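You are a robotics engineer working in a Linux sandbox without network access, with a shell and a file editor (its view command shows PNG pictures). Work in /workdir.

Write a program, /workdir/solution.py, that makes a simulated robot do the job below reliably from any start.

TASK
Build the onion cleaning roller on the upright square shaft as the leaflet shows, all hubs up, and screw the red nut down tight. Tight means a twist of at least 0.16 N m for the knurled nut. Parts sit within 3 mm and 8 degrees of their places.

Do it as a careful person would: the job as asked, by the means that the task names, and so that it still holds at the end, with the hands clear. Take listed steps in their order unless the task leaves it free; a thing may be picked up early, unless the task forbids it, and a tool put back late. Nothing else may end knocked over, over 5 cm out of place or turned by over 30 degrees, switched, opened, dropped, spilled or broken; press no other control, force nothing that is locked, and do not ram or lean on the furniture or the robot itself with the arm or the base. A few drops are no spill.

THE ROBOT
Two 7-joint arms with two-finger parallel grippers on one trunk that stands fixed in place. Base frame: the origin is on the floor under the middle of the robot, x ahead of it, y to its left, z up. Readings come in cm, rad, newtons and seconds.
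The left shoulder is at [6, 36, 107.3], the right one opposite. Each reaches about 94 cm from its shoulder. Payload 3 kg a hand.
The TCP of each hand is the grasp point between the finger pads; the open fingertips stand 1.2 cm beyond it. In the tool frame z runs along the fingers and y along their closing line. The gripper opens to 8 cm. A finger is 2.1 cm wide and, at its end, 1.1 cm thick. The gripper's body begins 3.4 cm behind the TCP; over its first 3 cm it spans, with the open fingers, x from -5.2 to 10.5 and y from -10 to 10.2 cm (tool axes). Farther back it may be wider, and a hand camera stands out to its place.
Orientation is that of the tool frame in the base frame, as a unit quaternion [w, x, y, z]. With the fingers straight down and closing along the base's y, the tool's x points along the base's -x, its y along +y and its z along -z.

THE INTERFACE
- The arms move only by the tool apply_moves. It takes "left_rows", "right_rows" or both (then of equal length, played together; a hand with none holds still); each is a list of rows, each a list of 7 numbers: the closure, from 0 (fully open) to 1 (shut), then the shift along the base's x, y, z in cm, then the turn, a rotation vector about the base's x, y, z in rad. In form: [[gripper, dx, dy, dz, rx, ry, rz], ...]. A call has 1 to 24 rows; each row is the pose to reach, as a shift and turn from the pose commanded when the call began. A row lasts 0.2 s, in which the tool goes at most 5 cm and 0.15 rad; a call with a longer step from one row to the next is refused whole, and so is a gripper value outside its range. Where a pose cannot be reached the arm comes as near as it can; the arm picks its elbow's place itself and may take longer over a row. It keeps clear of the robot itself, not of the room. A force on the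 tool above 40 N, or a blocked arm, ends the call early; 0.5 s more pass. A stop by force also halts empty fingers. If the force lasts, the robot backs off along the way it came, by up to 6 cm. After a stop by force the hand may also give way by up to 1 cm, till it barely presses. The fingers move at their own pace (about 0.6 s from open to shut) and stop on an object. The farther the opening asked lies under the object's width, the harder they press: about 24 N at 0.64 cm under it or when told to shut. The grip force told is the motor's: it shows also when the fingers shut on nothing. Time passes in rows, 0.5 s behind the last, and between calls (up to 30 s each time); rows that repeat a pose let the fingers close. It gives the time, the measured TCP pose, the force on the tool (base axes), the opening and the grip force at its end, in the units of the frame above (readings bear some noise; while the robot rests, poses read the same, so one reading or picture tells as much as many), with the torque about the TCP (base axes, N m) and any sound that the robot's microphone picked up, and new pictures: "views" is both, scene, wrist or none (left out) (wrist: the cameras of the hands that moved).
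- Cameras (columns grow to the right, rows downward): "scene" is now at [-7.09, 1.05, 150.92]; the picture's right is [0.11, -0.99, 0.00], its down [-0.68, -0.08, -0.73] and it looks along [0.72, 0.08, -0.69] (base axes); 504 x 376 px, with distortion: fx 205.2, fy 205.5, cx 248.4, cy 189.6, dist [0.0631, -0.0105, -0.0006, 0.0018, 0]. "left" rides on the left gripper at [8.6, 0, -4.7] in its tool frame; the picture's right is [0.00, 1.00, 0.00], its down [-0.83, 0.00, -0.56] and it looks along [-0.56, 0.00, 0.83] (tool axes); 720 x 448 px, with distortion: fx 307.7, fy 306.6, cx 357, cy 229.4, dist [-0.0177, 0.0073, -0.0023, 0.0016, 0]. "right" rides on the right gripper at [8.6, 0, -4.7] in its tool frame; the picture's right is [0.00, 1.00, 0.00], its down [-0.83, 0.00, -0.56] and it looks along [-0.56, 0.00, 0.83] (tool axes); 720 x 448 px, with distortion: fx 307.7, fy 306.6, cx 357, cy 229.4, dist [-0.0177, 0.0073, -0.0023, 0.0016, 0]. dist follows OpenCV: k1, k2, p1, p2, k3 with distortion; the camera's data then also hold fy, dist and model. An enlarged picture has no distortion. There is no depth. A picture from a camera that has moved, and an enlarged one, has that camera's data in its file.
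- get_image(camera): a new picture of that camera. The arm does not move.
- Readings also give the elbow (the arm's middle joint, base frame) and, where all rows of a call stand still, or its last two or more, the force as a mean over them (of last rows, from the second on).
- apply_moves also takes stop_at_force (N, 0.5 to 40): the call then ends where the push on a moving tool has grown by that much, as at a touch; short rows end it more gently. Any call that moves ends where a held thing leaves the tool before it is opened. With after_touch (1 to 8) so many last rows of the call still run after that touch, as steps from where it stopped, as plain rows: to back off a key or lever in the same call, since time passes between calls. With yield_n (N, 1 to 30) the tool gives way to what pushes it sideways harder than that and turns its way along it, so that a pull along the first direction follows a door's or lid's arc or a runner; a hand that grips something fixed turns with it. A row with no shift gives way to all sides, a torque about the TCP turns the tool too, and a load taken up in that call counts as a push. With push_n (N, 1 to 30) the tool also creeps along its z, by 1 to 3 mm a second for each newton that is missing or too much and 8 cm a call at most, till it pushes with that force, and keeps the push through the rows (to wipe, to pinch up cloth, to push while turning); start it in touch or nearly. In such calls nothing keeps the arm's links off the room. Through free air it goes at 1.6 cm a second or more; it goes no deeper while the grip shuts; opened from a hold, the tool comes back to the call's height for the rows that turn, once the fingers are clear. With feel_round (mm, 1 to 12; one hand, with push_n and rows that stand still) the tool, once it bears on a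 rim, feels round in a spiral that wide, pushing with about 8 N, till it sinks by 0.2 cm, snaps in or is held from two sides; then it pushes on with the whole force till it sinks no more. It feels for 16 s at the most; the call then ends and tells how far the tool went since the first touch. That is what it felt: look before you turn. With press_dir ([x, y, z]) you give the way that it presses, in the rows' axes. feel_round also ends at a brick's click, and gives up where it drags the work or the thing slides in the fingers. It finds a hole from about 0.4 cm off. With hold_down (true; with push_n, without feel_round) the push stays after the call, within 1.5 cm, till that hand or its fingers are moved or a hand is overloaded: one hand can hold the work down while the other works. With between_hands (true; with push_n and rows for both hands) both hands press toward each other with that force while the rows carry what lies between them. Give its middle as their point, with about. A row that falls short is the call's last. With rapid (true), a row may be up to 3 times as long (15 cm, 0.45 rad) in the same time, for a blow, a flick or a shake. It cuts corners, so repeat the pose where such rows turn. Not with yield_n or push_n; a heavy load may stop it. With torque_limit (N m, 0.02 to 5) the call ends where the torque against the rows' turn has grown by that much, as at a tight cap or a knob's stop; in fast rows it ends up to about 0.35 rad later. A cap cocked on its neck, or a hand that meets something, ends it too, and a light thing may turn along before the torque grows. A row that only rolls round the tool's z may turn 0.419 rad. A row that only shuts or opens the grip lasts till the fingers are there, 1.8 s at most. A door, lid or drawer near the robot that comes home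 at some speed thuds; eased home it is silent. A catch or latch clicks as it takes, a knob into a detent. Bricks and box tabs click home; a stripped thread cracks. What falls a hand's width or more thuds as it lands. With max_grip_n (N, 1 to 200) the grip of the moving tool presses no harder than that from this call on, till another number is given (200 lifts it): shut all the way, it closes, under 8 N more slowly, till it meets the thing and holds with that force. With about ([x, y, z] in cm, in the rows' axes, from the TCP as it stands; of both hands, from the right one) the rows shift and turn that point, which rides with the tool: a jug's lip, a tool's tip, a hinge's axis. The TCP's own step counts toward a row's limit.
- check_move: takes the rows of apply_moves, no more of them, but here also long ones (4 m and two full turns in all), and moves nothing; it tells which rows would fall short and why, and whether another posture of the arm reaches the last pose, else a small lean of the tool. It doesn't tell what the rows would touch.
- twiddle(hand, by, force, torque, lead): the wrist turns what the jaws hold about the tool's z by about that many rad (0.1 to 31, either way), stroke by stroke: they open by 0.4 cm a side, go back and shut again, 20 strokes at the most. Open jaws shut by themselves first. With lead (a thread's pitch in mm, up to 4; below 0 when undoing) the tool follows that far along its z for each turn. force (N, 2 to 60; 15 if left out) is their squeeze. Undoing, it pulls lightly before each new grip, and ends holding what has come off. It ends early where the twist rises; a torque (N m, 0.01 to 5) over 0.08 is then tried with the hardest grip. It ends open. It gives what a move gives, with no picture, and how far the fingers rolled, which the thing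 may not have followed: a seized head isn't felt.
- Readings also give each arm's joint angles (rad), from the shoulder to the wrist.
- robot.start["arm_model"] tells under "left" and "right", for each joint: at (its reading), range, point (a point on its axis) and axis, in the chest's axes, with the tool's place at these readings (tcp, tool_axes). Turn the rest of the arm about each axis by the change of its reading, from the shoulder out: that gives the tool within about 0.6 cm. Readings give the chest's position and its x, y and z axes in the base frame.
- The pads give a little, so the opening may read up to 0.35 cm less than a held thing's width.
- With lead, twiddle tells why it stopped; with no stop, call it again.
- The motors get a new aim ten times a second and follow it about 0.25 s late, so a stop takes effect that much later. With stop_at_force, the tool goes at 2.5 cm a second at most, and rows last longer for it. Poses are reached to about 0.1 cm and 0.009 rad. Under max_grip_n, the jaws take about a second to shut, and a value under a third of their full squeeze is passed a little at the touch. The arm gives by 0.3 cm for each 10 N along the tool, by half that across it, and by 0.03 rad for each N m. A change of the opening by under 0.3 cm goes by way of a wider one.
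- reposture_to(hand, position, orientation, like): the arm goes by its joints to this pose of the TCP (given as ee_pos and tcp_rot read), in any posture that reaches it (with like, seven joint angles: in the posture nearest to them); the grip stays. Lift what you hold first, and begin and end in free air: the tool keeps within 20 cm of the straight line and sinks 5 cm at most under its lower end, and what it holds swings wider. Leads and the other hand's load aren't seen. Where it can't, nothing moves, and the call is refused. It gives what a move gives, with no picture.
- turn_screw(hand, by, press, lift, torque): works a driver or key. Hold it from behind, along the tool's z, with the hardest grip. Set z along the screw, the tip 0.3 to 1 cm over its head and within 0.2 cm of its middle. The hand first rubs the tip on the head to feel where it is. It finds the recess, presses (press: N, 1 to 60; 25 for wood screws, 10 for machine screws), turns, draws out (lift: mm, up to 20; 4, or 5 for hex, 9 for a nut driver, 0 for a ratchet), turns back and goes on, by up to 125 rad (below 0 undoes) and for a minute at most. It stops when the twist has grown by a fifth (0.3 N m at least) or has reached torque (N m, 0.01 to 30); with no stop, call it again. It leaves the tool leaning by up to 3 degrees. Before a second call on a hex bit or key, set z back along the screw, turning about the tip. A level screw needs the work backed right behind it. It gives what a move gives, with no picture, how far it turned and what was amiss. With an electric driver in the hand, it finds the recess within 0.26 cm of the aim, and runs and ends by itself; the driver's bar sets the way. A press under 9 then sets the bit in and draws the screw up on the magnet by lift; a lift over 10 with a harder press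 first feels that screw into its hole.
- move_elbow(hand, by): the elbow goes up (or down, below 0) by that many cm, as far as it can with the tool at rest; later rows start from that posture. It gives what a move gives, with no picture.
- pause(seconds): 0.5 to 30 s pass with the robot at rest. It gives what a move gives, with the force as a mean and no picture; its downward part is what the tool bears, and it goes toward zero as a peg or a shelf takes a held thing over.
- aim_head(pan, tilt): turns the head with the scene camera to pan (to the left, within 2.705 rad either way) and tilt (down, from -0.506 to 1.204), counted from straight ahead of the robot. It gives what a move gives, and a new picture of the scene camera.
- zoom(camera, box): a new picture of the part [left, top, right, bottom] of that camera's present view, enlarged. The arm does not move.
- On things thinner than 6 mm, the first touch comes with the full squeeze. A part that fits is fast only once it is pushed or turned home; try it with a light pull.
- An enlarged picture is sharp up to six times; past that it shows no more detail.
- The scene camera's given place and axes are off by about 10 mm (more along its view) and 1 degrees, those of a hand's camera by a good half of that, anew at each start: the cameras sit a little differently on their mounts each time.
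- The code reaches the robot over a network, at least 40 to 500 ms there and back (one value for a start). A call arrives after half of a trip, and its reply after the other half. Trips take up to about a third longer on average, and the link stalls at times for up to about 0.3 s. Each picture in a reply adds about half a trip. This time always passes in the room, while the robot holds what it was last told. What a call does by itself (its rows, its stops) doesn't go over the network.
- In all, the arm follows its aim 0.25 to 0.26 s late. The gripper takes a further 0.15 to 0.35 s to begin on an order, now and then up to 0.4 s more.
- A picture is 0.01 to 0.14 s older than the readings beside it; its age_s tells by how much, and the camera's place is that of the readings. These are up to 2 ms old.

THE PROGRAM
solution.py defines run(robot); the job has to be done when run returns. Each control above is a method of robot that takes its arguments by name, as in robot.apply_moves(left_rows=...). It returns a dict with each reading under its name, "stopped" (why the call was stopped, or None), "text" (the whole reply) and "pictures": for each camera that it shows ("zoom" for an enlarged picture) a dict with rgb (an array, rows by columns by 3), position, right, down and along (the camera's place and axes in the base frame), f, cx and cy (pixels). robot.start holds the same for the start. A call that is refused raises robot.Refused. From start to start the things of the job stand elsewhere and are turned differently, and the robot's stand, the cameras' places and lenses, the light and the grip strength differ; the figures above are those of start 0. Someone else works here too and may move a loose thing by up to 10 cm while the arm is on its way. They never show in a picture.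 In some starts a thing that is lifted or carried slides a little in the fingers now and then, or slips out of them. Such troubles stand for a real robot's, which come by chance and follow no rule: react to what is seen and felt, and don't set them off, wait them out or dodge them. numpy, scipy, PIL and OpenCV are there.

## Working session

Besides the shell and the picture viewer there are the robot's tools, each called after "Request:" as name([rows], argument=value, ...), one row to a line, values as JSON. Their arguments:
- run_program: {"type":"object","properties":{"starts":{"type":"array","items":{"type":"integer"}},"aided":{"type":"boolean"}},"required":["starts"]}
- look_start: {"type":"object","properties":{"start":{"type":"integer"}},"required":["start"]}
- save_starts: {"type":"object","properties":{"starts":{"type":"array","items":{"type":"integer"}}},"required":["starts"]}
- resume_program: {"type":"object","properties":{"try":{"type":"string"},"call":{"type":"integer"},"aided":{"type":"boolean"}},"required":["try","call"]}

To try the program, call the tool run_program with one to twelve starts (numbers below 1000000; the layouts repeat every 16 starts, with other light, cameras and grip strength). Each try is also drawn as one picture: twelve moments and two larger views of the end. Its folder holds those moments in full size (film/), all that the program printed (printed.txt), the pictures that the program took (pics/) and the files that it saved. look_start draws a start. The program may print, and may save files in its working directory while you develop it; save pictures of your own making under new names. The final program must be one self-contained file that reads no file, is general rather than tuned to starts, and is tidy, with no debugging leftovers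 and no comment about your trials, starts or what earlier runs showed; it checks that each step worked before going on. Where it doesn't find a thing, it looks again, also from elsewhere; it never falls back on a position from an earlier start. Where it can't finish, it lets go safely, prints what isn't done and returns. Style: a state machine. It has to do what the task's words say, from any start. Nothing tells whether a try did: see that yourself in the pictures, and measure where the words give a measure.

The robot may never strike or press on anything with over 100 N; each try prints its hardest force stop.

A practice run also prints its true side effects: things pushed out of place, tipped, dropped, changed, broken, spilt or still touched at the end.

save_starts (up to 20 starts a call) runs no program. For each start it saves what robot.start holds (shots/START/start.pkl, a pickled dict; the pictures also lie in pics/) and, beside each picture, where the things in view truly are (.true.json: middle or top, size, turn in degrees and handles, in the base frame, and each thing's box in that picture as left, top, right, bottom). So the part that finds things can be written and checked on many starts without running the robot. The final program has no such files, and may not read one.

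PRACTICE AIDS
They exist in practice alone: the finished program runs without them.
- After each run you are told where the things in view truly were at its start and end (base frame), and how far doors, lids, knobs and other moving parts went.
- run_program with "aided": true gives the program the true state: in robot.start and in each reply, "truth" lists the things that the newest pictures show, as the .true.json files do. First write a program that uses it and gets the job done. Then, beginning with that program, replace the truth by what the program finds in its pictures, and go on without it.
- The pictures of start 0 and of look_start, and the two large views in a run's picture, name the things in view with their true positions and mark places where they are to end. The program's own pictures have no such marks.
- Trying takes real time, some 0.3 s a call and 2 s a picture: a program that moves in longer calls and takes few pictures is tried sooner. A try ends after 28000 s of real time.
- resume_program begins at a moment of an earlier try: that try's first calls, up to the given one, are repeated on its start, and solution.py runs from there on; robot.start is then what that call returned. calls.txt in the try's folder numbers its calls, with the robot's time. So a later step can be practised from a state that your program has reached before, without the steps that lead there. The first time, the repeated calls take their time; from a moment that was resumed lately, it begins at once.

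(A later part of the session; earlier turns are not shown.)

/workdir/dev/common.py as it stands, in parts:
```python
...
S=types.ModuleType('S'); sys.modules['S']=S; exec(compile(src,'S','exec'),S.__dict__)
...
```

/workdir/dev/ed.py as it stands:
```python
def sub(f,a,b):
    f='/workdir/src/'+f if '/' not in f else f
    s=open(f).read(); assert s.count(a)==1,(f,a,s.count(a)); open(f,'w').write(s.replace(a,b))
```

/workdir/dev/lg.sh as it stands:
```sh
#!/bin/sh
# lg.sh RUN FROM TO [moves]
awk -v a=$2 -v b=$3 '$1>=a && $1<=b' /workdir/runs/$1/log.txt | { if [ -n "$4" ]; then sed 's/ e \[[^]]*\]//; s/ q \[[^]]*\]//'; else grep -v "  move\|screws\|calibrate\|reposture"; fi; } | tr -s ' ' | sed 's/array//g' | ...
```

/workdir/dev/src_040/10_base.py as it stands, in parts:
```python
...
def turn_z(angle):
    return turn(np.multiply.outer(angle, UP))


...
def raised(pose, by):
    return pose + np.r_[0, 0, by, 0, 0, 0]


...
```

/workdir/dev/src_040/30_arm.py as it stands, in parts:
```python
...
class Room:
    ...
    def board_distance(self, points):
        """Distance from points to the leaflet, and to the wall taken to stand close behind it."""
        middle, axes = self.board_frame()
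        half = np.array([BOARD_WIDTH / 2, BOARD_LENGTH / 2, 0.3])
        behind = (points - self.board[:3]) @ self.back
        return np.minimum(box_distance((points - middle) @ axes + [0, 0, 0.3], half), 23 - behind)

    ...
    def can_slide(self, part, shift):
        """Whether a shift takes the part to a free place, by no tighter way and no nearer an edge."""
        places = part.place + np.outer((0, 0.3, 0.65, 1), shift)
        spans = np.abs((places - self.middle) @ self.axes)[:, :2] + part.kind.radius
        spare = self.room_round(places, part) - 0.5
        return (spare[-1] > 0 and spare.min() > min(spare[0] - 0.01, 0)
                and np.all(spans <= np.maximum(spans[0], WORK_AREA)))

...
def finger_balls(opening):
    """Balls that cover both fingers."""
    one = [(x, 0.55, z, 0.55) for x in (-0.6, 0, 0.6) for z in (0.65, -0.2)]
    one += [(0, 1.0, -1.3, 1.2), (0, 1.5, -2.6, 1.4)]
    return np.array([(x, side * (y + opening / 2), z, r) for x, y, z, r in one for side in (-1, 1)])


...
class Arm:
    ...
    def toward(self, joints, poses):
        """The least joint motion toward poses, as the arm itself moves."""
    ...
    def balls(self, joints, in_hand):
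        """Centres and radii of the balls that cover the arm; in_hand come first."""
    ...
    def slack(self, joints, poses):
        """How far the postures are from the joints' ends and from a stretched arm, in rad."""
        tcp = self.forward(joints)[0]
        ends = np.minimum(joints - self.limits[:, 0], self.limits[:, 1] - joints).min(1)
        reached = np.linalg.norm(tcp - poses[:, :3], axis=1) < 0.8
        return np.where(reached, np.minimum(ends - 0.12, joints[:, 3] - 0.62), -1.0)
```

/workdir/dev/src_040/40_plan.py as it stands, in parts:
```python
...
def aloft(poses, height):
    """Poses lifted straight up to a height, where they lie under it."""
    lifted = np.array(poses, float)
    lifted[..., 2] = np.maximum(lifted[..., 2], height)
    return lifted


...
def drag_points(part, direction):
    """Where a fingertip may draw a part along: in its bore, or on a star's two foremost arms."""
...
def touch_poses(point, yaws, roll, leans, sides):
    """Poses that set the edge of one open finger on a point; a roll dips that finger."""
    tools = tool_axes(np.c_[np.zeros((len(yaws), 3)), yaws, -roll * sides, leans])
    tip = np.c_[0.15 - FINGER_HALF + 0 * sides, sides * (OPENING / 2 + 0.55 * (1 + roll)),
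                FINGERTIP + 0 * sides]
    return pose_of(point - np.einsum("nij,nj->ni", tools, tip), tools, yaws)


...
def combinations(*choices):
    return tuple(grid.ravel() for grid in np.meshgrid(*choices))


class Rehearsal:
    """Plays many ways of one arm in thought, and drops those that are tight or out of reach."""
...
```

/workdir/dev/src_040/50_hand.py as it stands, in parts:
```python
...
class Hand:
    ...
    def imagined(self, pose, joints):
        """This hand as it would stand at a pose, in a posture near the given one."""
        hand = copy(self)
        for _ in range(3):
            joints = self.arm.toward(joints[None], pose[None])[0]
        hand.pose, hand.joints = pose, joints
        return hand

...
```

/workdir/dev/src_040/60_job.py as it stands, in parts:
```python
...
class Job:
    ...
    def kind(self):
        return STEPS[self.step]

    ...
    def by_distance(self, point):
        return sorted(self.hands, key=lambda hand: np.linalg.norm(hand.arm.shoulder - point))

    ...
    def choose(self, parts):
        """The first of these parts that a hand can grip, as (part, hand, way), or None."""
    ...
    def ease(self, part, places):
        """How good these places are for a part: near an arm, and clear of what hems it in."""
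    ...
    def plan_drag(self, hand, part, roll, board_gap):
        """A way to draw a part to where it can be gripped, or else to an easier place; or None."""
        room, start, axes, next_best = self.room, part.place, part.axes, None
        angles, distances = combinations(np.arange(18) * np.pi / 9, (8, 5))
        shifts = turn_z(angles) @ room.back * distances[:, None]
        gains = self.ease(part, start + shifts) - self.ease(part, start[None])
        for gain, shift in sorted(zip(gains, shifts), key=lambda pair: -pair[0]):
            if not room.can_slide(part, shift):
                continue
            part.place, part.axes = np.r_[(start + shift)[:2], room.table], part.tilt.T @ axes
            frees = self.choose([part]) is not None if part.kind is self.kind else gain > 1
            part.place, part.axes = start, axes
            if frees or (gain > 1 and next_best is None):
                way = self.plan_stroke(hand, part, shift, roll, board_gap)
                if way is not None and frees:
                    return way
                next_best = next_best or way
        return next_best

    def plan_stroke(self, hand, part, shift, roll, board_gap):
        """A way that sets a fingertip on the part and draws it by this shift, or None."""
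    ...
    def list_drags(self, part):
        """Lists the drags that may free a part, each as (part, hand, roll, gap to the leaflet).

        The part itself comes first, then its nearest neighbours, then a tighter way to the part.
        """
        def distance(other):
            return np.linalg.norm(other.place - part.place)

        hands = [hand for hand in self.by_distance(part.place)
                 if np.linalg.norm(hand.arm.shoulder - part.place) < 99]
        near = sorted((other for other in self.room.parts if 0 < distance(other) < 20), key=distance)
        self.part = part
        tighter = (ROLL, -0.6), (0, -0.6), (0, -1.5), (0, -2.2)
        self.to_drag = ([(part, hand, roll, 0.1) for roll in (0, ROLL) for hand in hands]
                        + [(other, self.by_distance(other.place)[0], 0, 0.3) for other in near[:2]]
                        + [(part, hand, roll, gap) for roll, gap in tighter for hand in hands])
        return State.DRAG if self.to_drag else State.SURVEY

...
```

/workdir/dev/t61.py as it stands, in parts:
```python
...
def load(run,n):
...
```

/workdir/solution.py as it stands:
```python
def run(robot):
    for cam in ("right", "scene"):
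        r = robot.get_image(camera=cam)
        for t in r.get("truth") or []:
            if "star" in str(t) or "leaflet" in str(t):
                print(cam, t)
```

```bash
cd /workdir; cp dev/solution_final_036.py solution.py; nproc; free -g | head -2; cat dev/common.py; W=230 dev/lg.sh 040_start382 170 200 m | grep -v "plan 0 /" | head -70
```

```text
2
               total        used        free      shared  buff/cache   available
Mem:               3           0           3           0           0           3
import sys, glob, pickle, json, time, types, os
import numpy as np, cv2
np.set_printoptions(precision=2, suppress=True, linewidth=170)
src=''.join(open(f).read()+'\n\n' for f in sorted(glob.glob('/workdir/src/*.py')))
S=types.ModuleType('S'); sys.modules['S']=S; exec(compile(src,'S','exec'),S.__dict__)
globals().update({k:v for k,v in S.__dict__.items() if not k.startswith('__')})
def start(s): return pickle.load(open('/workdir/shots/%d/start.pkl'%s,'rb'))
def truth(s):
    seen={}
    for c in ['scene','left','right']:
        for t in json.load(open('/workdir/shots/%d/pics/000_%s.true.json'%(s,c)))['things']: seen[tuple(t['centre'])]=t
    return list(seen.values())
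KN={k.name:k for k in STEPS}
def rgb(log): return np.clip(np.exp(log)-10,0,255).astype('u1')
def sheet(ims,cols,out='/workdir/v/a.png'):
    h=max(i.shape[0] for i in ims); w=max(i.shape[1] for i in ims); rows=(len(ims)+cols-1)//cols
    M=np.zeros((rows*h,cols*w,3),np.uint8)
    for k,i in enumerate(ims): M[k//cols*h:k//cols*h+i.shape[0],k%cols*w:k%cols*w+i.shape[1]]=i
    cv2.imwrite(out,M[...,::-1])
def draw(view,kind,place,axes,hidden=None,col=(0,255,0)):
    im=np.ascontiguousarray(view.picture['rgb']).copy()
    if im.mean()<90: im=np.clip(im*1.5,0,255).astype('u1')
    if hidden is not None: im[hidden]=im[hidden]//2+np.array([60,0,60],'u1')
    eye=axes.T@(view.place-place)
    point,tangent,face,wall=np.moveaxis(OUTLINES[kind],1,0)
    vis=np.zeros(len(point),bool)
    for n in (face,wall): vis|=n@eye>np.sum(point*n,-1)+0.1
    for u in view.project(point[vis]@axes.T+place): cv2.circle(im,(int(u[0]*16),int(u[1]*16)),20,col,-1,cv2.LINE_AA,4)
    return im
def log(run):
    d=glob.glob('/workdir/runs/%s*'%run)[0]
    return pickle.load(open(d+'/log.pkl','rb'))
def vw(e):
    p=dict(e['pic']); p['rgb']=cv2.imdecode(p.pop('png'),1); return View(p,e['mount'])
def tr(e,name,place):
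    c=[t for t in e['truth'] or [] if t['name']==name]
    return min(c,key=lambda t:np.linalg.norm(np.array(t['centre'])-place)) if c else None
 170 502.3 move right 6 {} [63.75, -17.21, 105.4] F [-0.3, -0.3, -0.2] w 4.33 
 171 502.3 fit white spacer place [ 64.01 -17.46 86.59] moved [ 0.03 0.06 -0.08] turn [0. 0. 0.] score 0.61 1.0
 171 502.3 colour 1.0
 171 502.3 APPROACH 8 yellow star
 172 507.5 move right 12 {} [55.0, -35.95, 116.28] F [0.1, 0.4, 0.5] w 4.33 
 173 508.8 reposture_to {'hand': 'right', 'position': [55.0, -35.985, 116.35114521010784], 'orientation': [-0.00012523169386841453, -0.006062385903403855, 0.9999815845085173, -0.0002498760017042674], 'like': [0.0, -0.2, 0.0, 2.1, 
 174 510.7 move right 6 {} [44.03, -36.0, 116.33] F [-0.3, 0.6, -0.5] w 4.33 
 174 510.7 APPROACH 8 yellow star
 174 510.7 DRAG 8 yellow star
 174 510.7 plan 17 / 150 (1.5, ([ 89.46, -40.62, 99.27, 2.41, 0. , 0.6 ]))
 175 517.0 move right 20 {} [83.56, -39.97, 105.92] F [0.2, -0.7, 0.5] w 7.93 
 176 519.5 move right 9 {} [89.47, -40.62, 99.3] F [-0.1, -0.1, 0.2] w 7.93 
 177 519.5 parts [('yellow', 92.8, -43.6, 0.92)] 0.4
 177 519.5 fit yellow star place [ 92.88 -43.67 73.96] moved [ 0.04 -0.03 0. ] turn [0. 0. 1.15] score 0.83 1.8
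 177 519.5 DRAG 8 yellow star
 177 519.5 plan 12 / 150 (1.5, ([ 89.46, -40.62, 99.27, 2.41, 0. , 0.6 ]))
 178 519.5 parts [('yellow', 92.8, -43.6, 0.92)] 0.3
 178 519.5 fit yellow star place [ 92.88 -43.67 73.96] moved [ 0.04 -0.03 0. ] turn [0. 0. 1.01] score 0.83 2.0
 178 519.5 plan 3 / 1752 (0.27, ([ 91.12, -34.92, 78.88, 3.61, 0.72, 0.3 ]))
 179 555.8 move right 19 {} [91.13, -34.87, 104.35] F [-0.2, 0.2, 1.1] w 7.93 
 180 560.5 move right 20 {'stop_at_force': 6} [91.1, -34.9, 94.39] F [0.6, 0.3, 0.8] w 7.93 
 181 565.2 move right 20 {'stop_at_force': 6} [91.12, -34.95, 84.41] F [0.0, 0.2, -0.6] w 7.93 
 182 567.9 move right 10 {'stop_at_force': 6} [91.11, -34.91, 80.4] F [0.3, 0.5, 0.8] w 7.93 
 183 572.1 move right 18 {'stop_at_force': 6} [93.83, -42.49, 80.42] F [0.0, 0.5, -0.4] w 7.93 
 184 574.6 move right 8 {'stop_at_force': 3} [93.83, -42.48, 79.23] F [-0.2, 0.2, 0.6] w 7.92 stopped in row 8 (right hand): the force on the tool changed by as much as was asked; the commanded pose now lies on the row's line, as 
 185 579.9 move right 23 {'push_n': 4, 'press_dir': [0, 0, -1]} [91.1, -34.98, 79.22] F [-0.2, -1.2, 4.5] w 7.88 
 186 584.0 move right 17 {} [91.11, -34.84, 104.09] F [-0.2, -0.2, -0.7] w 7.97 
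 186 584.0 plan 14 / 150 (1.5, ([ 85.63, -35.62, 99.27, 3.01, 0. , 0.6 ]))
 187 588.4 move right 17 {} [85.62, -35.61, 99.18] F [-0.9, -0.5, -0.6] w 7.97 
 188 588.4 parts [('yellow', 90.3, -36.2, 0.92)] 0.3
 188 588.4 fit yellow star place [ 90.21 -36.1 73.96] moved [-0.06 0.11 0. ] turn [0. 0. 3.28] score 0.82 1.8
 188 588.4 APPROACH 8 yellow star
 189 596.3 move right 20 {} [66.3, -35.79, 111.85] F [0.5, 0.4, -0.2] w 7.97 
 190 599.5 move right 13 {} [55.06, -35.99, 116.28] F [0.3, 0.8, 0.7] w 7.97 
 191 601.4 move right 6 {} [44.0, -36.09, 116.24] F [0.0, 0.0, 0.2] w 7.97 
 191 601.4 APPROACH 8 yellow star
 191 601.4 DRAG 8 yellow star
 191 601.4 plan 24 / 150 (1.5, ([ 86.84, -33.08, 99.27, 2.41, 0. , 0.6 ]))
 192 607.2 move right 20 {} [81.35, -33.45, 105.91] F [-0.4, -0.6, -0.1] w 7.97 
 193 609.7 move right 9 {} [86.84, -33.1, 99.22] F [-0.3, 0.2, -0.4] w 7.97 
 194 609.7 parts [('yellow', 90.2, -36.1, 0.92)] 0.4
 194 609.7 fit yellow star place [ 90.24 -36.11 73.96] moved [ 0.03 -0.01 0. ] turn [0. 0. 3.21] score 0.83 1.9
 194 609.7 DRAG 8 yellow star
 194 609.7 plan 19 / 150 (1.5, ([ 86.84, -33.08, 99.27, 2.41, 0. , 0.6 ]))
 195 609.7 parts [('yellow', 90.2, -36.1, 0.92)] 0.3
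 195 609.7 fit yellow star place [ 90.23 -36.12 73.96] moved [ 0.02 -0.01 0. ] turn [0. 0. 3.27] score 0.83 1.9
 195 609.7 DRAG 8 yellow star
 195 609.7 plan 14 / 150 (1.5, ([ 87.81, -23.32, 99.27, 2.71, 0. , 0.6 ]))
 196 620.1 move right 12 {} [87.79, -23.38, 99.27] F [0.0, -0.2, 0.2] w 7.97 
 197 620.1 parts [('blue', 91.9, -25.4, 0.89)] 0.3
 197 620.1 fit blue star place [ 91.99 -25.29 73.96] moved [0.05 0.07 0. ] turn [ 0. 0. 18.14] score 0.76 1.8
 197 620.1 DRAG 8 yellow star
 197 620.1 plan 19 / 150 (1.5, ([ 86.84, -33.08, 99.27, 2.41, 0. , 0.6 ]))
 198 653.5 move right 12 {} [86.72, -32.98, 99.32] F [0.3, 0.3, 0.6] w 7.97 
 199 653.5 parts [('yellow', 90.2, -36.1, 0.92)] 0.3
 199 653.5 fit yellow star place [ 90.24 -36.14 73.96] moved [ 0.03 -0.03 0. ] turn [0. 0. 3.32] score 0.83 1.8
 199 653.5 DRAG 8 yellow star
 199 653.5 plan 19 / 150 (1.5, ([ 86.84, -33.08, 99.27, 2.41, -0. , 0.6 ]))
 200 653.5 parts [('yellow', 90.2, -36.1, 0.92)] 0.3
 200 653.5 fit yellow star place [ 90.25 -36.14 73.96] moved [ 0.03 -0.04 0. ] turn [0. 0. 3.31] score 0.83 2.0
 200 653.5 DRAG 8 yellow star
 200 653.5 plan 19 / 150 (1.5, ([ 86.84, -33.08, 99.27, 2.41, -0. , 0.6 ]))
```

```bash
cd /workdir; grep -n "blocked" runs/03[5-9]*/log.txt runs/040*/log.txt | cut -c1-330; cat dev/mockall.sh; wc -l dev/mock*.py
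```

```text
runs/039_start318/log.txt:424: 234  749.4    move right 14 {'stop_at_force': 6} [81.48, -27.92, 82.27] e [0. 0. 0. 0. 0. 0.] F [-1.1, -0.2, 0.3] w 7.96 q [-0.26  0.9   0.39  1.59 -0.32  0.35 -3.39] stopped in row 7 (right hand): the arm was blocked; the commanded pose is now the measured one 
#!/bin/sh
export OMP_NUM_THREADS=1 OPENBLAS_NUM_THREADS=1
cd /workdir/dev
printf '%s\n' "$@" | xargs -P2 -I{} sh -c 'timeout ${T:-500} python3 mock.py {} || echo "{} timeout"'
79 dev/mock.py
```

```bash
cd /workdir; for r in 038_start222 038_start238 039_start238 039_start254 039_start270 039_start286 039_start302 039_start318 040_start318 040_start334 040_start350 040_start366 040_start414 040_start382 040_start398; do echo "== $r"; awk '/DRAG|APPROACH|GRIP/{st=$3" "$4} /push_n.: 4/{print "   stroke", st, $0} /GRIP/{ if ($4==4||$4==8||$4==10) print "   ", $3,$4, last} /fit (yellow|blue) star/{last=$0; sub(/.*place/,"",last); sub(/moved.*/,"",last); last=$4 last} /push_n.: 4/{print "      from", last}' runs/$r/log.txt | sed 's/{[^}]*}//; s/ e \[[^]]*\]//; s/ w .*//' | tr -s ' ' | cut -c1-130; done
```

```text
== 038_start222
 stroke DRAG 4 101 283.3 move right 18 [81.84, -13.53, 76.78] F [1.4, 0.6, 3.5]
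 from yellow [ 90.19 -11.38 74. ] 
 GRIP 4 yellow [ 85.16 -10.48 74. ] 
 stroke DRAG 8 180 505.1 move right 23 [85.03, -25.75, 76.68] F [0.0, -0.6, 2.2]
 from blue [ 91.96 -25.23 74. ] 
 stroke DRAG 8 198 602.8 move right 23 [93.35, -28.37, 76.3] F [0.4, -1.2, 4.1]
 from yellow [ 92.83 -43.55 74. ] 
 stroke DRAG 8 214 670.9 move right 23 [80.69, -28.08, 76.73] F [0.7, -0.1, 3.1]
 from yellow [ 92.85 -35.55 74. ] 
 GRIP 8 yellow [ 85.75 -31.56 74. ] 
 GRIP 10 blue [ 84.8 -21.18 74. ] 
== 038_start238
 stroke DRAG 4 91 255.2 move right 23 [79.9, -4.45, 76.35] F [1.0, -0.5, 4.4]
 from yellow [ 90.17 -11.44 74.02] 
 GRIP 4 yellow [ 82.16 -10.07 74.02] 
 stroke DRAG 8 166 483.0 move right 23 [85.13, -25.78, 76.69] F [0.1, -0.5, 4.6]
 from blue [ 91.94 -25.27 74.02] 
 stroke DRAG 8 184 580.5 move right 23 [91.1, -30.35, 75.51] F [-0.6, 0.5, 1.6]
 from yellow [ 92.8 -43.6 74.02] 
 stroke DRAG 8 202 681.6 move right 23 [91.1, -29.07, 75.49] F [0.5, 0.6, 1.3]
 from yellow [ 92.79 -43.61 74.02] 
 stroke DRAG 8 220 776.7 move right 23 [91.21, -27.75, 76.24] F [-0.9, -0.4, 3.8]
 from yellow [ 92.8 -43.6 74.02] 
 stroke DRAG 8 236 850.0 move right 23 [80.85, -28.18, 76.12] F [0.7, -0.8, 3.8]
 from yellow [ 92.77 -35.81 74.02] 
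 GRIP 8 yellow [ 85.87 -31.95 74.02] 
 GRIP 10 blue [ 84.83 -21.3 74.02] 
== 039_start238
 stroke DRAG 4 91 259.5 move right 23 [79.95, -4.44, 76.35] F [1.4, 0.0, 4.4]
 from yellow [ 90.18 -11.45 73.98] 
 GRIP 4 yellow [ 82.27 -10.05 73.98] 
 stroke DRAG 8 166 484.2 move right 23 [85.17, -25.82, 76.64] F [-0.1, -1.0, 4.2]
 from blue [ 91.96 -25.26 73.98] 
 stroke DRAG 8 182 561.4 move right 18 [93.88, -37.48, 79.23] F [-0.9, -1.0, 3.1]
 from yellow [ 92.84 -43.61 73.98] 
 stroke DRAG 8 198 633.6 move right 23 [87.3, -31.85, 79.2] F [0.5, -0.8, 3.2]
 from yellow [ 92.8 -38.63 73.98] 
 GRIP 8 yellow [ 87.59 -32.48 73.98] 
 GRIP 10 blue [ 84.86 -21.31 73.98] 
== 039_start254
 stroke DRAG 4 95 284.5 move right 23 [80.1, -11.42, 79.25] F [1.5, -0.4, 4.9]
 from yellow [ 90.21 -11.38 73.99] 
 GRIP 4 yellow [ 82.23 -10.04 73.99] 
 stroke DRAG 8 190 557.5 move right 18 [93.95, -37.26, 79.21] F [-0.9, -1.2, 3.0]
 from yellow [ 92.83 -43.56 73.99] 
 stroke DRAG 8 206 629.0 move right 18 [88.56, -35.01, 79.16] F [0.8, -0.4, 5.0]
 from yellow [ 92.8 -38.63 73.99] 
 stroke DRAG 8 224 702.0 move right 23 [79.25, -27.01, 76.32] F [0.8, -0.7, 4.2]
 from yellow [ 89.62 -34.79 73.99] 
 GRIP 8 yellow [ 82.59 -30.95 73.99] 
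 GRIP 10 blue [ 91.92 -25.23 73.99] 
== 039_start270
 stroke DRAG 4 93 276.6 move right 23 [80.08, -11.45, 79.22] F [0.3, -0.4, 3.8]
 from yellow [ 90.23 -11.34 74.04] 
 GRIP 4 yellow [ 82.38 -10.08 74.04] 
 stroke DRAG 8 175 509.9 move right 18 [94.04, -37.16, 79.24] F [-0.5, -0.8, 3.9]
 from yellow [ 92.88 -43.5 74.04] 
 stroke DRAG 8 191 576.3 move right 18 [85.49, -28.28, 76.12] F [0.5, -1.4, 5.5]
 from yellow [ 92.91 -38.52 74.04] 
 stroke DRAG 8 209 649.8 move right 23 [78.01, -27.04, 76.59] F [1.7, 0.0, 4.0]
 from yellow [ 89.65 -34.65 74.04] 
 GRIP 8 yellow [ 82.74 -30.78 74.04] 
 GRIP 10 blue [ 91.99 -25.25 74.04] 
== 039_start286
 stroke DRAG 4 94 256.7 move right 23 [80.2, -11.52, 79.25] F [0.7, 0.4, 3.5]
 from yellow [ 90.29 -11.37 74.02] 
 GRIP 4 yellow [ 82.36 -10.09 74.02] 
 stroke DRAG 8 167 452.8 move right 18 [94.11, -37.25, 79.2] F [-1.1, -1.3, 3.1]
 from yellow [ 92.94 -43.53 74.02] 
 stroke DRAG 8 183 514.8 move right 18 [85.4, -28.5, 76.15] F [0.4, -0.5, 3.2]
 from yellow [ 92.93 -38.56 74.02] 
 stroke DRAG 8 199 579.5 move right 23 [78.27, -27.17, 76.2] F [0.9, 0.1, 3.6]
 from yellow [ 89.73 -34.7 74.02] 
 GRIP 8 yellow [ 82.84 -30.95 74.02] 
 GRIP 10 blue [ 91.97 -25.24 74.02] 
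== 039_start302
 stroke DRAG 4 91 259.2 move right 23 [79.76, -4.36, 76.35] F [0.2, -0.6, 2.8]
 from yellow [ 90.04 -11.4 73.98] 
 GRIP 4 yellow [82.16 -9.89 73.98] 
 stroke DRAG 8 167 472.0 move right 23 [90.77, -34.87, 79.23] F [0.3, -0.9, 3.9]
 from yellow [ 92.68 -43.56 73.98] 
 stroke DRAG 8 185 550.4 move right 23 [87.37, -22.64, 80.01] F [1.3, 0.1, 3.3]
 from blue [ 91.83 -25.24 73.98] 
 stroke DRAG 8 201 623.0 move right 23 [87.32, -31.71, 80.06] F [1.2, -0.3, 3.9]
 from yellow [ 90.12 -36.07 73.98] 
 GRIP 8 yellow [ 85.05 -29.97 73.98] 
 GRIP 10 blue [ 84.9 -21.2 73.98] 
== 039_start318
 stroke DRAG 4 92 248.4 move right 23 [79.52, -11.64, 78.81] F [0.2, 0.8, 0.6]
 from yellow [ 90.22 -11.44 73.98] 
 stroke DRAG 4 110 333.8 move right 23 [79.53, -11.7, 78.93] F [0.5, 0.4, 0.5]
 from yellow [ 90.21 -11.42 73.98] 
 stroke DRAG 4 128 417.0 move right 23 [79.52, -14.43, 79.38] F [1.6, -0.8, 4.8]
 from yellow [ 90.2 -11.44 73.98] 
 stroke DRAG 4 144 500.3 move right 23 [80.26, -11.45, 79.27] F [1.2, 0.0, 2.8]
 from yellow [ 90.21 -11.4 73.98] 
 GRIP 4 yellow [ 82.34 -10. 73.98] 
 stroke DRAG 8 221 698.0 move right 23 [91.09, -34.99, 79.23] F [-1.3, -1.6, 3.2]
 from yellow [ 92.86 -43.62 73.98] 
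 stroke DRAG 8 250 814.6 move right 23 [81.66, -27.83, 76.97] F [0.4, -1.6, 5.1]
 from yellow [ 90.18 -36.06 73.98] 
 GRIP 8 yellow [ 83.37 -32.11 73.98] 
 GRIP 10 blue [ 91.96 -25.26 73.98] 
== 040_start318
 stroke DRAG 4 95 275.2 move right 18 [77.91, -11.59, 75.59] F [4.4, -2.2, 4.4]
 from yellow [ 90.18 -11.46 74. ] 
 stroke DRAG 4 111 352.1 move right 23 [79.87, -4.5, 76.32] F [0.9, 0.6, 4.2]
 from yellow [ 90.17 -11.45 74. ] 
 GRIP 4 yellow [ 82.3 -10.06 74. ] 
 stroke DRAG 8 208 617.5 move right 23 [91.09, -34.93, 79.21] F [0.2, -0.7, 3.7]
 from yellow [ 92.85 -43.59 74. ] 
 stroke DRAG 8 263 855.2 move right 18 [85.53, -28.09, 77.02] F [0.2, -0.3, 3.7]
 from yellow [ 90.26 -36.08 74. ] 
 GRIP 8 yellow [ 87.09 -32.33 74. ] 
 GRIP 10 blue [ 91.95 -25.28 74. ] 
== 040_start334
 stroke DRAG 4 104 284.6 move right 18 [81.94, -13.65, 76.69] F [0.4, -0.6, 5.9]
 from yellow [ 90.17 -11.44 73.91] 
 GRIP 4 yellow [ 85.21 -10.59 73.91] 
 stroke DRAG 8 181 493.5 move right 18 [94.22, -37.15, 79.21] F [0.0, -0.8, 3.1]
 from yellow [ 92.77 -43.6 73.91] 
 stroke DRAG 8 197 562.1 move right 18 [86.96, -27.74, 76.12] F [0.3, -0.7, 4.1]
 from yellow [ 92.81 -38.66 73.91] 
 stroke DRAG 8 213 628.3 move right 23 [78.32, -28.96, 76.2] F [1.0, -0.2, 4.2]
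 from yellow [ 91.07 -34.08 73.91] 
 GRIP 8 yellow [ 83.28 -32.71 73.91] 
 GRIP 10 blue [ 91.91 -25.19 73.91] 
== 040_start350
 stroke DRAG 4 93 271.8 move right 18 [77.93, -11.78, 76.34] F [1.0, -0.7, 4.2]
 from yellow [ 90.15 -11.47 74.01] 
 GRIP 4 yellow [ 85.27 -10.69 74.01] 
 stroke DRAG 8 166 488.0 move right 18 [92.05, -37.9, 79.21] F [0.0, -1.0, 3.9]
 from yellow [ 92.77 -43.67 74.01] 
 stroke DRAG 8 183 563.6 move right 18 [92.92, -36.19, 79.98] F [0.1, -1.2, 4.0]
 from yellow [ 91.02 -39.02 74.01] 
 stroke DRAG 8 199 631.9 move right 23 [79.24, -35.08, 76.95] F [0.8, -0.1, 2.7]
 from yellow [ 91. -34.04 74.01] 
 GRIP 8 yellow [ 83.19 -32.86 74.01] 
 GRIP 10 blue [ 91.92 -25.34 74.01] 
== 040_start366
 stroke DRAG 4 99 291.4 move right 18 [77.99, -11.59, 75.59] F [3.6, -1.4, 4.6]
 from yellow [ 90.21 -11.35 74.01] 
 stroke DRAG 4 115 382.9 move right 18 [81.68, -14.97, 76.88] F [1.3, -0.1, 4.9]
 from yellow [ 90.21 -11.38 74.01] 
 GRIP 4 yellow [ 85.24 -12.32 74.01] 
 stroke DRAG 8 231 671.5 move right 18 [94.37, -36.92, 79.22] F [-0.2, 0.4, 3.4]
 from yellow [ 92.86 -43.53 74.01] 
 stroke DRAG 8 247 737.8 move right 18 [85.21, -28.3, 76.14] F [0.0, -0.6, 4.2]
 from yellow [ 92.84 -38.46 74.01] 
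 stroke DRAG 8 265 807.8 move right 23 [77.93, -27.1, 76.58] F [0.6, -0.1, 3.2]
 from yellow [ 89.71 -34.6 74.01] 
 GRIP 8 yellow [ 82.81 -30.73 74.01] 
 GRIP 10 blue [ 91.9 -25.23 74.01] 
== 040_start414
 stroke DRAG 4 134 412.7 move right 18 [81.75, -13.53, 76.73] F [1.5, -0.7, 4.7]
 from yellow [ 90.14 -11.46 74.02] 
 GRIP 4 yellow [ 84.99 -10.66 74.02] 
 stroke DRAG 8 207 649.2 move right 23 [91.03, -34.87, 79.22] F [-0.2, -0.6, 3.6]
 from yellow [ 92.79 -43.62 74.02] 
 stroke DRAG 8 226 730.3 move right 23 [80.8, -19.68, 76.89] F [0.2, -0.6, 4.3]
 from blue [ 91.91 -25.26 74.02] 
 stroke DRAG 8 242 795.3 move right 18 [79.44, -29.56, 76.12] F [0.5, -1.0, 3.2]
 from yellow [ 90.09 -36.01 74.02] 
 GRIP 8 yellow [ 86.93 -32.27 74.02] 
 GRIP 10 blue [ 84.91 -21.2 74.02] 
== 040_start382
 stroke DRAG 4 95 280.1 move right 18 [78.0, -11.7, 75.6] F [3.5, -3.1, 5.2]
 from yellow [ 90.22 -11.49 73.96] 
 stroke DRAG 4 111 360.3 move right 23 [79.98, -4.57, 76.35] F [1.6, -0.9, 3.8]
 from yellow [ 90.17 -11.48 73.96] 
 GRIP 4 yellow [ 82.32 -10.11 73.96] 
 stroke DRAG 8 185 579.9 move right 23 [91.1, -34.98, 79.22] F [-0.2, -1.2, 4.5]
 from yellow [ 92.88 -43.67 73.96] 
== 040_start398
 stroke DRAG 4 97 295.3 move right 18 [81.86, -13.56, 76.68] F [1.7, -0.2, 5.0]
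 from yellow [ 90.28 -11.51 73.97] 
 GRIP 4 yellow [ 85.26 -10.63 73.97] 
 stroke DRAG 8 184 545.0 move right 23 [91.15, -34.93, 79.25] F [0.6, 0.5, 3.0]
 from yellow [ 92.91 -43.7 73.97] 
```

```bash
cd /workdir; cat dev/mock.py; cat > dev/t70.py <<'P'
from t61 import *
import sys
S.FOREARM_BALLS[2,2]=float(sys.argv[1])
job=load('040_start382',188); room=job.room; hand=job.hand
print(room.board,room.foot,room.stack,[(p.kind.name,p.place[:2]) for p in room.parts]); print(hand.arm.limits)
part=[p for p in room.parts if p.kind is YELLOW][0]; part.axes=turn_z(np.radians(3.2)); part.place=np.r_[90.23,-36.12,room.table]; job.part=part
hand.pose=np.array([86.84,-33.08,99.27,2.41,0,.6]); hand.joints=hand.imagined(hand.pose,np.array([-0.08,0.81,0.11,1.19,-0.68,0.77,-2.03])).joints
angles, distances = combinations(np.arange(18) * np.pi / 9, (8, 5, 3))
shifts = turn_z(angles) @ room.back * distances[:, None]
start=part.place
gains = job.ease(part, start + shifts) - job.ease(part, start[None])
for gain, shift in sorted(zip(gains, shifts), key=lambda pair: -pair[0]):
    if gain<0: break
    ok=room.can_slide(part,shift)
    if not ok: print('%.1f'%gain,shift,'no slide'); continue
    axes=part.axes; part.place=start+shift; fr=job.choose([part]) is not None; part.place=start
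    res=[]
    for roll in (0,0.36,0.72):
        cnt=[0]
        ob=Rehearsal.best
        def b(self): cnt[0]=(len(self.alive), round(float(self.least[self.alive].max()),2) if len(self.alive) else None); return ob(self)
        Rehearsal.best=b; job.plan_stroke(hand,part,shift,roll,0.1); Rehearsal.best=ob; res.append(cnt[0])
    print('%.1f'%gain,shift,'frees',fr,res,flush=True)
P
cd dev; export OMP_NUM_THREADS=1 OPENBLAS_NUM_THREADS=1; (python3 t70.py 6 > /tmp/a6.txt 2>&1 &) ; time python3 t70.py 6.6 > /tmp/a66.txt 2>&1; sleep 3; cat /tmp/a6.txt /tmp/a66.txt
```

```text
"""Kinematic dry run of the state machine: mock.py [jitter seed] layouts"""
from common import *
L=pickle.load(open('/workdir/dev/layouts.pkl','rb'))
class R: pass
def dry(s,seed=0,step=None,x=0,y=0,mode=0):
    r=R(); r.start=start(s); job=Job(r); P,B=L[s]; P=P.copy(); P[2]=74; B=B.copy(); B[2]=74
    rng=np.random.default_rng(seed*100+s)
    room=job.room=Room(P,B); room.yaw=0
    true=[Part(KN[t['name']],np.r_[t['centre'][:2],74.],1,turn_z(np.radians(t['yaw']))) for t in truth(s)]
    if seed:
        room.parts=true
        for p in true:
            p.axes=turn_z(rng.uniform(0,7))
            for _ in range(20):
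                q=p.place+np.r_[rng.uniform(-4,4,2),0]
                if room.can_slide(p,q-p.place) and np.linalg.norm(q-P)>10: p.place=q; break
    worst=[9,9]; out=[]
    for h in job.hands:
        h.shaft=P,room.yaw
        def play(poses,h=h,**o):
            for p in poses:
                J=h.joints[None]
                for _ in range(2): J=h.arm.toward(J,p[None])
                h.joints=J[0]; c,rad=h.arm.balls(J,finger_balls(h.opening))
                b=(room.board_distance(c)-rad).min(); sl=h.arm.slack(J,p[None])[0]
                if os.environ.get('V') and (b<-0.05 or sl<-.11): print(job._s,job.step,h.name,p,J[0],h.arm.forward(J)[0][0])
                if b<-0.05 or sl<-.11: out.append('!%s:%s(b%.1f s%.2f)'%(job._s,h.name[0],b,sl)) if not out or not out[-1].startswith('!') else 0
                worst[0]=min(worst[0],b); worst[1]=min(worst[1],sl)
            if 'push_n' in o and job._s=='drag': job._t.place=job._t.place+(poses[-1]-h.pose)[:3]; out.append('by%s'%(poses[-1]-h.pose)[:2].round(1)); job._t.axes=job._t.tilt.T@job._t.axes; job._t.place[2]=74
            h.pose=h.measured=np.array(poses[-1]); h.stopped=""; h.opening=OPENING*(1-h.closure)
            if h.closure==1: h.opening=6 if job._s=='turn_over' else 2*job.kind.grip_radius-.1
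            return True
        def unwind(h=h):
            h.joints=h.imagined(h.pose,np.array(PLAIN_POSTURE)).joints; out.append('U')
        h.unwind=unwind; h.play=play; h.look=lambda:None
    def inspect(part,view):
        t=min(true,key=lambda t:np.linalg.norm(t.place-part.place)+9*(t.kind is not part.kind)); job._t=t
        n=Part(t.kind,t.place.copy(),1,t.axes); room.parts=distinct([n],[p for p in room.parts if p is not part]); return n
    job.inspect=job.relist=inspect; job.measure_held=lambda:None
    def survey():
        deep, wide = ((0, 21), (-10, 27), (10, 29))[(job.tries[State.SURVEY] - 1) % 3]
        for side in (-1,0,1):
            spot=room.middle + deep * room.back + side * wide * np.cross(room.back, UP)
            job.use(job.by_distance(spot)[0]); job.look_down_at(spot,42)
        room.parts=[Part(t.kind,t.place.copy(),1) for t in true]; return State.APPROACH
    job.survey=survey
    def fos():
        true.remove(job._t); return Part(job.kind,room.on_shaft(job.seat),axes=np.eye(3))
    job.find_on_shaft=fos
    def tighten(): job.fitted=True; job.let_go(); return State.CHECK
    job.tighten=tighten
    for st in State:
        n=st.name.lower()
        if hasattr(job,n):
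            def g(f=getattr(job,n),n=n):
                job._s=n
                if n in('drag','set_down') or n=='survey' and job.step: out.append('%s%d%s'%(n.upper(),job.step,str(job.to_drag[0][0].place[:2].round())+job.to_drag[0][1].name[0] if n=='drag' else ''))
                if os.environ.get('V') and n in('approach','carry','drag'): print(n,job.step,job.hand.name,job.hand.pose,job.hand.joints)
                if n=='approach' and job.tries[State.APPROACH]>1: out.append('A%d'%job.step)
                if n=='grip' and job.contact[5]>.35: out.append('%d:%s%.2f'%(job.step,job.part.place[:2].round(),job.contact[5]))
                if n=='turn_over': out.append('TURN%s%s->%s'%(job.hand.name[0],job.contact[[0,1,3]].round(1),job.tipping[-1][[0,1,3]].round(1))); job._t.place=np.r_[job.tipping[-1][:2],74.]; job._t.axes=np.eye(3)
                return f()
            setattr(job,n,g)
    t0=time.time(); job._s='start'; job.use(job.by_distance(P)[0])
    if step is not None:
        for k in STEPS[:step]: true.remove(min((t for t in true if t.kind is k),key=lambda t:np.linalg.norm(t.place-P)))
        t=min((t for t in true if t.kind is STEPS[step]),key=lambda t:np.linalg.norm(t.place-P)); t.place=np.r_[x,y,74.]
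        if mode&2: d=(t.place-P)/np.linalg.norm(t.place-P); t.place[2]+=.6; t.axes=turn(np.cross(UP,d)*.18)@t.axes
        if mode&1: t.axes=t.axes@DOWN
        true[:]=[u for u in true if u is t or np.linalg.norm(u.place-t.place)>u.kind.radius+t.kind.radius and (u.kind is not t.kind)]
        job.step=step; room.stack=job.seat; room.stack_radius=max([2.9]+[k.radius for k in STEPS[:step]]); out.append('%d@%d,%d'%(step,x,y))
        def check(): return State.DONE
        job.check=check
    try: job.run(State.SURVEY); res='ok'
    except Stuck as e: res='**STUCK %d %s**'%(job.step,e)
    print(s,seed,res,round(time.time()-t0),np.array(worst),' '.join(out),flush=True)
if __name__=='__main__':
    for a in sys.argv[1:]:
        dry(*map(int,a.split(':')))
[ 65.5  -37.25  73.96   4.63] [ 63.98 -17.52  73.96] 13.600000000000001 [('yellow star', array([ 90.21, -36.1 ])), ('ball bearing', array([ 44.13, -17.79])), ('end flange', array([ 44.36, -27.2 ])), ('drive pulley', array([ 33.81, -38.45])), ('knurled nut', array([ 35.92, -25.82])), ('white spacer', array([ 37.31, -17.68])), ('blue star', array([ 91.94, -25.21])), ('white spacer', array([ 31.68, -10.9 ])), ('white spacer', array([ 25.95, -20.7 ]))]
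[[-2.86  2.86]
 [-1.73  1.73]
 [-2.86  2.86]
 [ 0.1   3.04]
 [-2.86  2.86]
 [-0.58  3.12]
 [-3.65  2.08]]
10.7 [-5.14  6.13  0.  ] no slide
10.3 [-6.93  4.    0.  ] no slide
9.7 [-2.74  7.52  0.  ] no slide
8.0 [-7.88  1.39  0.  ] no slide
7.7 [-0.  8.  0.] no slide
6.7 [-3.21  3.83  0.  ] no slide
6.5 [-4.33  2.5   0.  ] no slide
6.2 [-1.71  4.7   0.  ] no slide
5.4 [-4.92  0.87  0.  ] no slide
5.2 [-7.88 -1.39  0.  ] no slide
4.9 [-0.  5.  0.] no slide
4.7 [2.73 7.52 0.  ] no slide
4.1 [-1.93  2.3   0.  ] frees True [(15, 0.71), (82, 1.29), (114, 1.4)]
3.9 [-2.6  1.5  0. ] no slide
3.7 [-1.03  2.82  0.  ] no slide
3.7 [-4.92 -0.87  0.  ] no slide
3.3 [-2.95  0.52  0.  ] no slide
3.0 [1.71 4.7  0.  ] no slide
3.0 [-0.  3.  0.] no slide
2.3 [-6.93 -4.    0.  ] no slide
2.2 [-2.95 -0.52  0.  ] no slide
1.8 [1.03 2.82 0.  ] no slide
1.5 [-4.33 -2.5   0.  ] no slide
1.1 [5.14 6.13 0.  ] no slide
0.9 [-2.6 -1.5  0. ] no slide
0.8 [3.21 3.83 0.  ] no slide
0.5 [1.93 2.3  0.  ] no slide
[ 65.5  -37.25  73.96   4.63] [ 63.98 -17.52  73.96] 13.600000000000001 [('yellow star', array([ 90.21, -36.1 ])), ('ball bearing', array([ 44.13, -17.79])), ('end flange', array([ 44.36, -27.2 ])), ('drive pulley', array([ 33.81, -38.45])), ('knurled nut', array([ 35.92, -25.82])), ('white spacer', array([ 37.31, -17.68])), ('blue star', array([ 91.94, -25.21])), ('white spacer', array([ 31.68, -10.9 ])), ('white spacer', array([ 25.95, -20.7 ]))]
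[[-2.86  2.86]
 [-1.73  1.73]
 [-2.86  2.86]
 [ 0.1   3.04]
 [-2.86  2.86]
 [-0.58  3.12]
 [-3.65  2.08]]
10.7 [-5.14  6.13  0.  ] no slide
10.3 [-6.93  4.    0.  ] no slide
9.7 [-2.74  7.52  0.  ] no slide
8.0 [-7.88  1.39  0.  ] no slide
7.7 [-0.  8.  0.] no slide
6.7 [-3.21  3.83  0.  ] no slide
6.5 [-4.33  2.5   0.  ] no slide
6.2 [-1.71  4.7   0.  ] no slide
5.4 [-4.92  0.87  0.  ] no slide
5.2 [-7.88 -1.39  0.  ] no slide
4.9 [-0.  5.  0.] no slide
4.7 [2.73 7.52 0.  ] no slide
4.1 [-1.93  2.3   0.  ] frees True [(12, 0.42), (71, 1.29), (92, 1.4)]
3.9 [-2.6  1.5  0. ] no slide
3.7 [-1.03  2.82  0.  ] no slide
3.7 [-4.92 -0.87  0.  ] no slide
3.3 [-2.95  0.52  0.  ] no slide
3.0 [1.71 4.7  0.  ] no slide
3.0 [-0.  3.  0.] no slide
2.3 [-6.93 -4.    0.  ] no slide
2.2 [-2.95 -0.52  0.  ] no slide
1.8 [1.03 2.82 0.  ] no slide
1.5 [-4.33 -2.5   0.  ] no slide
1.1 [5.14 6.13 0.  ] no slide
0.9 [-2.6 -1.5  0. ] no slide
0.8 [3.21 3.83 0.  ] no slide
0.5 [1.93 2.3  0.  ] no slide
real	0m16.654s
user	0m14.395s
sys	0m0.914s
```

```bash
cd /workdir; cat > dev/t71.py <<'P'
from t61 import *
import sys
job=load('040_start382',188); room=job.room; hand=job.hand
part=[p for p in room.parts if p.kind is YELLOW][0]; part.axes=turn_z(np.radians(2)); part.place=np.r_[float(sys.argv[1]),float(sys.argv[2]),room.table]; job.part=part
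hand.pose=np.array([85.11,-46.37,106,2.43,0,.3]); hand.joints=hand.imagined(hand.pose,np.array([-0.08,0.81,0.11,1.19,-0.68,0.77,-2.03])).joints
fingers=finger_balls(OPENING); shift=np.r_[1,5,0.]
yaws,leans,rolls,sides=combinations(hand.yaws(0.15),np.linspace(-.3,.9,9),np.array([0,.36,.54,.72,.9,1.05]),(-1,1))
for k,point in enumerate(drag_points(part,shift)):
    poses=touch_poses(point,yaws,rolls,leans,sides); print('point',point)
    J=np.tile(hand.joints,(len(poses),1)); ends=poses+np.r_[shift,0,0,0]; prev=np.tile(hand.pose,(len(poses),1))
    for tgt in (aloft(prev,104.5),aloft(ends,104.5),raised(ends,1.5),poses):
        for st in leg(prev,tgt,5,.3): J=hand.arm.toward(hand.arm.toward(J,st),st)
        prev=tgt
    c,r=hand.arm.balls(J,fingers); b=(room.board_distance(c)-r); sl=hand.arm.slack(J,poses)
    tab=(c[...,2]-room.table-r)[:,len(fingers):].min(1)
    for roll in np.unique(rolls):
        ok=(sl>0)&(tab>.6)&(rolls==roll)
        if ok.any():
            i=np.flatnonzero(ok)[np.argmax(b.min(1)[ok])]
            print('  roll %.2f n %d best gap %.2f ball %d'%(roll,ok.sum(),b[i].min(),b[i].argmin()-len(fingers)),'yaw %.2f lean %.2f side %d'%(yaws[i],leans[i],sides[i]),'slack %.2f tab %.1f'%(sl[i],tab[i]),J[i])
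P
cd dev; export OMP_NUM_THREADS=1 OPENBLAS_NUM_THREADS=1; (python3 t71.py 91.2 -52 > /tmp/a6.txt 2>&1 &) ; time python3 t71.py 92.8 -47.5 > /tmp/a66.txt 2>&1; sleep 3; cat /tmp/a6.txt /tmp/a66.txt
```

```text
point [ 91.2  -52.    75.36]
  roll 0.00 n 69 best gap -3.41 ball 29 yaw 1.83 lean 0.90 side -1 slack 0.21 tab 1.9 [ 0.01  1.34 -0.18  0.83 -0.92  0.92 -1.27]
  roll 0.36 n 51 best gap -3.29 ball 29 yaw 2.13 lean 0.90 side -1 slack 0.17 tab 0.9 [-0.02  1.35 -0.15  0.79 -1.    0.93 -1.73]
  roll 0.54 n 48 best gap -3.65 ball 32 yaw 2.43 lean 0.75 side -1 slack 0.13 tab 1.1 [-0.07  1.36 -0.1   0.75 -0.99  0.88 -2.11]
  roll 0.72 n 73 best gap -4.21 ball 32 yaw 2.88 lean 0.60 side -1 slack 0.16 tab 1.1 [-0.11  1.34 -0.08  0.78 -1.07  0.7  -2.47]
  roll 0.90 n 82 best gap -3.08 ball 32 yaw 0.18 lean -0.15 side 1 slack 0.01 tab 0.8 [ 0.15  1.53 -0.76  0.63 -0.17  0.8   0.06]
point [ 90.41 -48.53  74.56]
  roll 0.00 n 89 best gap -2.76 ball 29 yaw 2.73 lean 0.60 side 1 slack 0.18 tab 3.0 [-0.17  1.39  0.14  0.8  -0.66  0.44 -2.38]
  roll 0.36 n 60 best gap -2.82 ball 19 yaw 2.28 lean 0.75 side -1 slack 0.29 tab 1.0 [-0.03  1.28 -0.08  0.91 -0.95  0.85 -1.85]
  roll 0.54 n 69 best gap -2.60 ball 9 yaw 1.83 lean 0.60 side 1 slack 0.02 tab 1.1 [-0.05  1.46 -0.16  0.64 -0.66  0.47 -1.17]
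  roll 0.72 n 98 best gap -2.29 ball 10 yaw 0.93 lean 0.15 side 1 slack 0.04 tab 1.2 [-0.03  1.43 -0.24  0.66 -0.53  0.62 -0.51]
point [ 93.1  -48.98  74.56]
  roll 0.00 n 29 best gap -3.04 ball 29 yaw 1.98 lean 0.90 side -1 slack 0.16 tab 1.1 [ 0.01  1.39 -0.18  0.78 -0.95  0.82 -1.34]
  roll 0.36 n 14 best gap -2.76 ball 29 yaw 2.43 lean 0.75 side -1 slack 0.05 tab 1.0 [-0.07  1.42 -0.07  0.67 -0.92  0.78 -2.05]
  roll 0.54 n 4 best gap -5.55 ball 35 yaw 3.03 lean 0.60 side 1 slack 0.04 tab 1.1 [-0.43  1.56  0.75  0.66 -0.13  0.51 -3.34]
point [ 92.8  -47.5   75.36]
  roll 0.00 n 45 best gap -2.42 ball 35 yaw 3.33 lean 0.45 side 1 slack 0.04 tab 4.6 [-0.28  1.47  0.47  0.66 -0.42  0.65 -3.37]
  roll 0.36 n 34 best gap -2.79 ball 32 yaw 2.73 lean 0.60 side -1 slack 0.11 tab 2.6 [-0.14  1.37  0.03  0.73 -0.83  0.67 -2.41]
  roll 0.54 n 25 best gap -3.07 ball 5 yaw 2.73 lean 0.75 side -1 slack 0.21 tab 1.1 [-0.07  1.32 -0.09  0.83 -1.08  0.62 -2.2 ]
  roll 0.72 n 29 best gap -2.90 ball 5 yaw 3.03 lean 0.60 side -1 slack 0.10 tab 1.1 [-0.08  1.38 -0.06  0.72 -1.08  0.63 -2.56]
  roll 0.90 n 57 best gap -2.69 ball 5 yaw 3.33 lean 0.45 side -1 slack 0.06 tab 0.6 [-0.07  1.41 -0.09  0.68 -1.16  0.6  -2.74]
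point [ 92.01 -44.03  74.56]
  roll 0.00 n 70 best gap -2.53 ball 6 yaw 3.48 lean 0.45 side 1 slack 0.06 tab 3.8 [-0.33  1.38  0.51  0.87 -0.44  0.56 -3.47]
  roll 0.36 n 36 best gap -1.92 ball 35 yaw 3.03 lean 0.45 side 1 slack 0.07 tab 2.6 [-0.31  1.48  0.57  0.69 -0.24  0.61 -3.14]
  roll 0.54 n 34 best gap -2.37 ball 7 yaw 3.33 lean 0.45 side -1 slack 0.10 tab 1.8 [-0.17  1.4   0.12  0.72 -0.87  0.53 -2.99]
  roll 0.72 n 65 best gap -2.25 ball 2 yaw 3.63 lean 0.30 side -1 slack 0.04 tab 1.2 [-0.13  1.43  0.09  0.66 -0.95  0.53 -3.17]
point [ 94.7  -44.48  74.56]
  roll 0.00 n 18 best gap -2.81 ball 29 yaw 2.28 lean 0.90 side -1 slack 0.22 tab 1.1 [ 0.01  1.37 -0.19  0.84 -1.04  0.55 -1.44]
  roll 0.36 n 4 best gap -3.08 ball 7 yaw 2.73 lean 0.75 side -1 slack 0.03 tab 1.0 [-0.09  1.45 -0.03  0.65 -0.94  0.57 -2.26]
real	0m17.346s
user	0m15.966s
sys	0m0.615s
```

```bash
cd /workdir; PYTHONPATH=dev python3 - <<'P'
from ed import sub
sub('60_job.py','combinations(np.arange(18) * np.pi / 9, (8, 5))','combinations(np.arange(24) * np.pi / 12, (8, 5, 3))')
sub('60_job.py','''                        + [(other, self.by_distance(other.place)[0], 0, 0.3) for other in near[:2]]
''','''                        + [(other, self.by_distance(other.place)[0], roll, 0.3)
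                           for other in near[:2] for roll in (0, ROLL)]
''')
P
time T=560 dev/mockall.sh 14:0:8:93:-44 14:0:8:90:-36 14:0:8:93:-39 14:0:8:91:-39 14:0:8:93:-35 14:0:8:91:-34 14:0:8:92:-42 14:0:8:94:-41
```

```text
14 0 ok 21 [1.28 0.02] U 8@90,-36 SURVEY8 A8 DRAG8[ 90. -36.]r by[-3.5  3.5] A8
14 0 ok 65 [0.27 0.02] U 8@93,-39 SURVEY8 A8 DRAG8[ 93. -39.]r by[-2.5  4.3] A8 A8 DRAG8[ 90. -35.]r by[-2.6  1.5] A8 U A8 8:[ 88. -33.]0.45
14 0 ok 126 [0.28 0.04] U 8@93,-44 SURVEY8 A8 DRAG8[ 93. -44.]r DRAG8[ 93. -44.]r by[-2.1  7.7] A8 A8 DRAG8[ 91. -36.]r DRAG8[ 91. -36.]r by[-2.1  2.1] A8
14 0 ok 22 [0.74 0.05] U 8@93,-35 SURVEY8 A8 DRAG8[ 93. -35.]r by[-4.8  1.3] A8
14 0 ok 3 [0.86 0.34] U 8@91,-34 SURVEY8 8:[ 91. -34.]0.75
14 0 ok 83 [0.92 0.05] U 8@91,-39 SURVEY8 A8 DRAG8[ 91. -39.]r DRAG8[ 91. -39.]r by[0. 5.] A8 A8 DRAG8[ 91. -34.]r by[-5.  0.] A8
14 0 ok 104 [0.76 0.05] U 8@92,-42 SURVEY8 A8 DRAG8[ 92. -42.]r DRAG8[ 92. -42.]r by[0. 5.] A8 A8 DRAG8[ 92. -37.]r by[-2.1  2.1] A8 U A8 DRAG8[ 90. -35.]r by[-4.3  2.5] A8
14 0 ok 100 [1.08 0.16] U 8@94,-41 SURVEY8 A8 DRAG8[ 94. -41.]r DRAG8[ 94. -41.]r by[-4.   6.9] A8 A8 DRAG8[ 90. -34.]r by[-7.7  2.1] A8
real	4m33.572s
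user	8m19.943s
sys	0m23.520s
```

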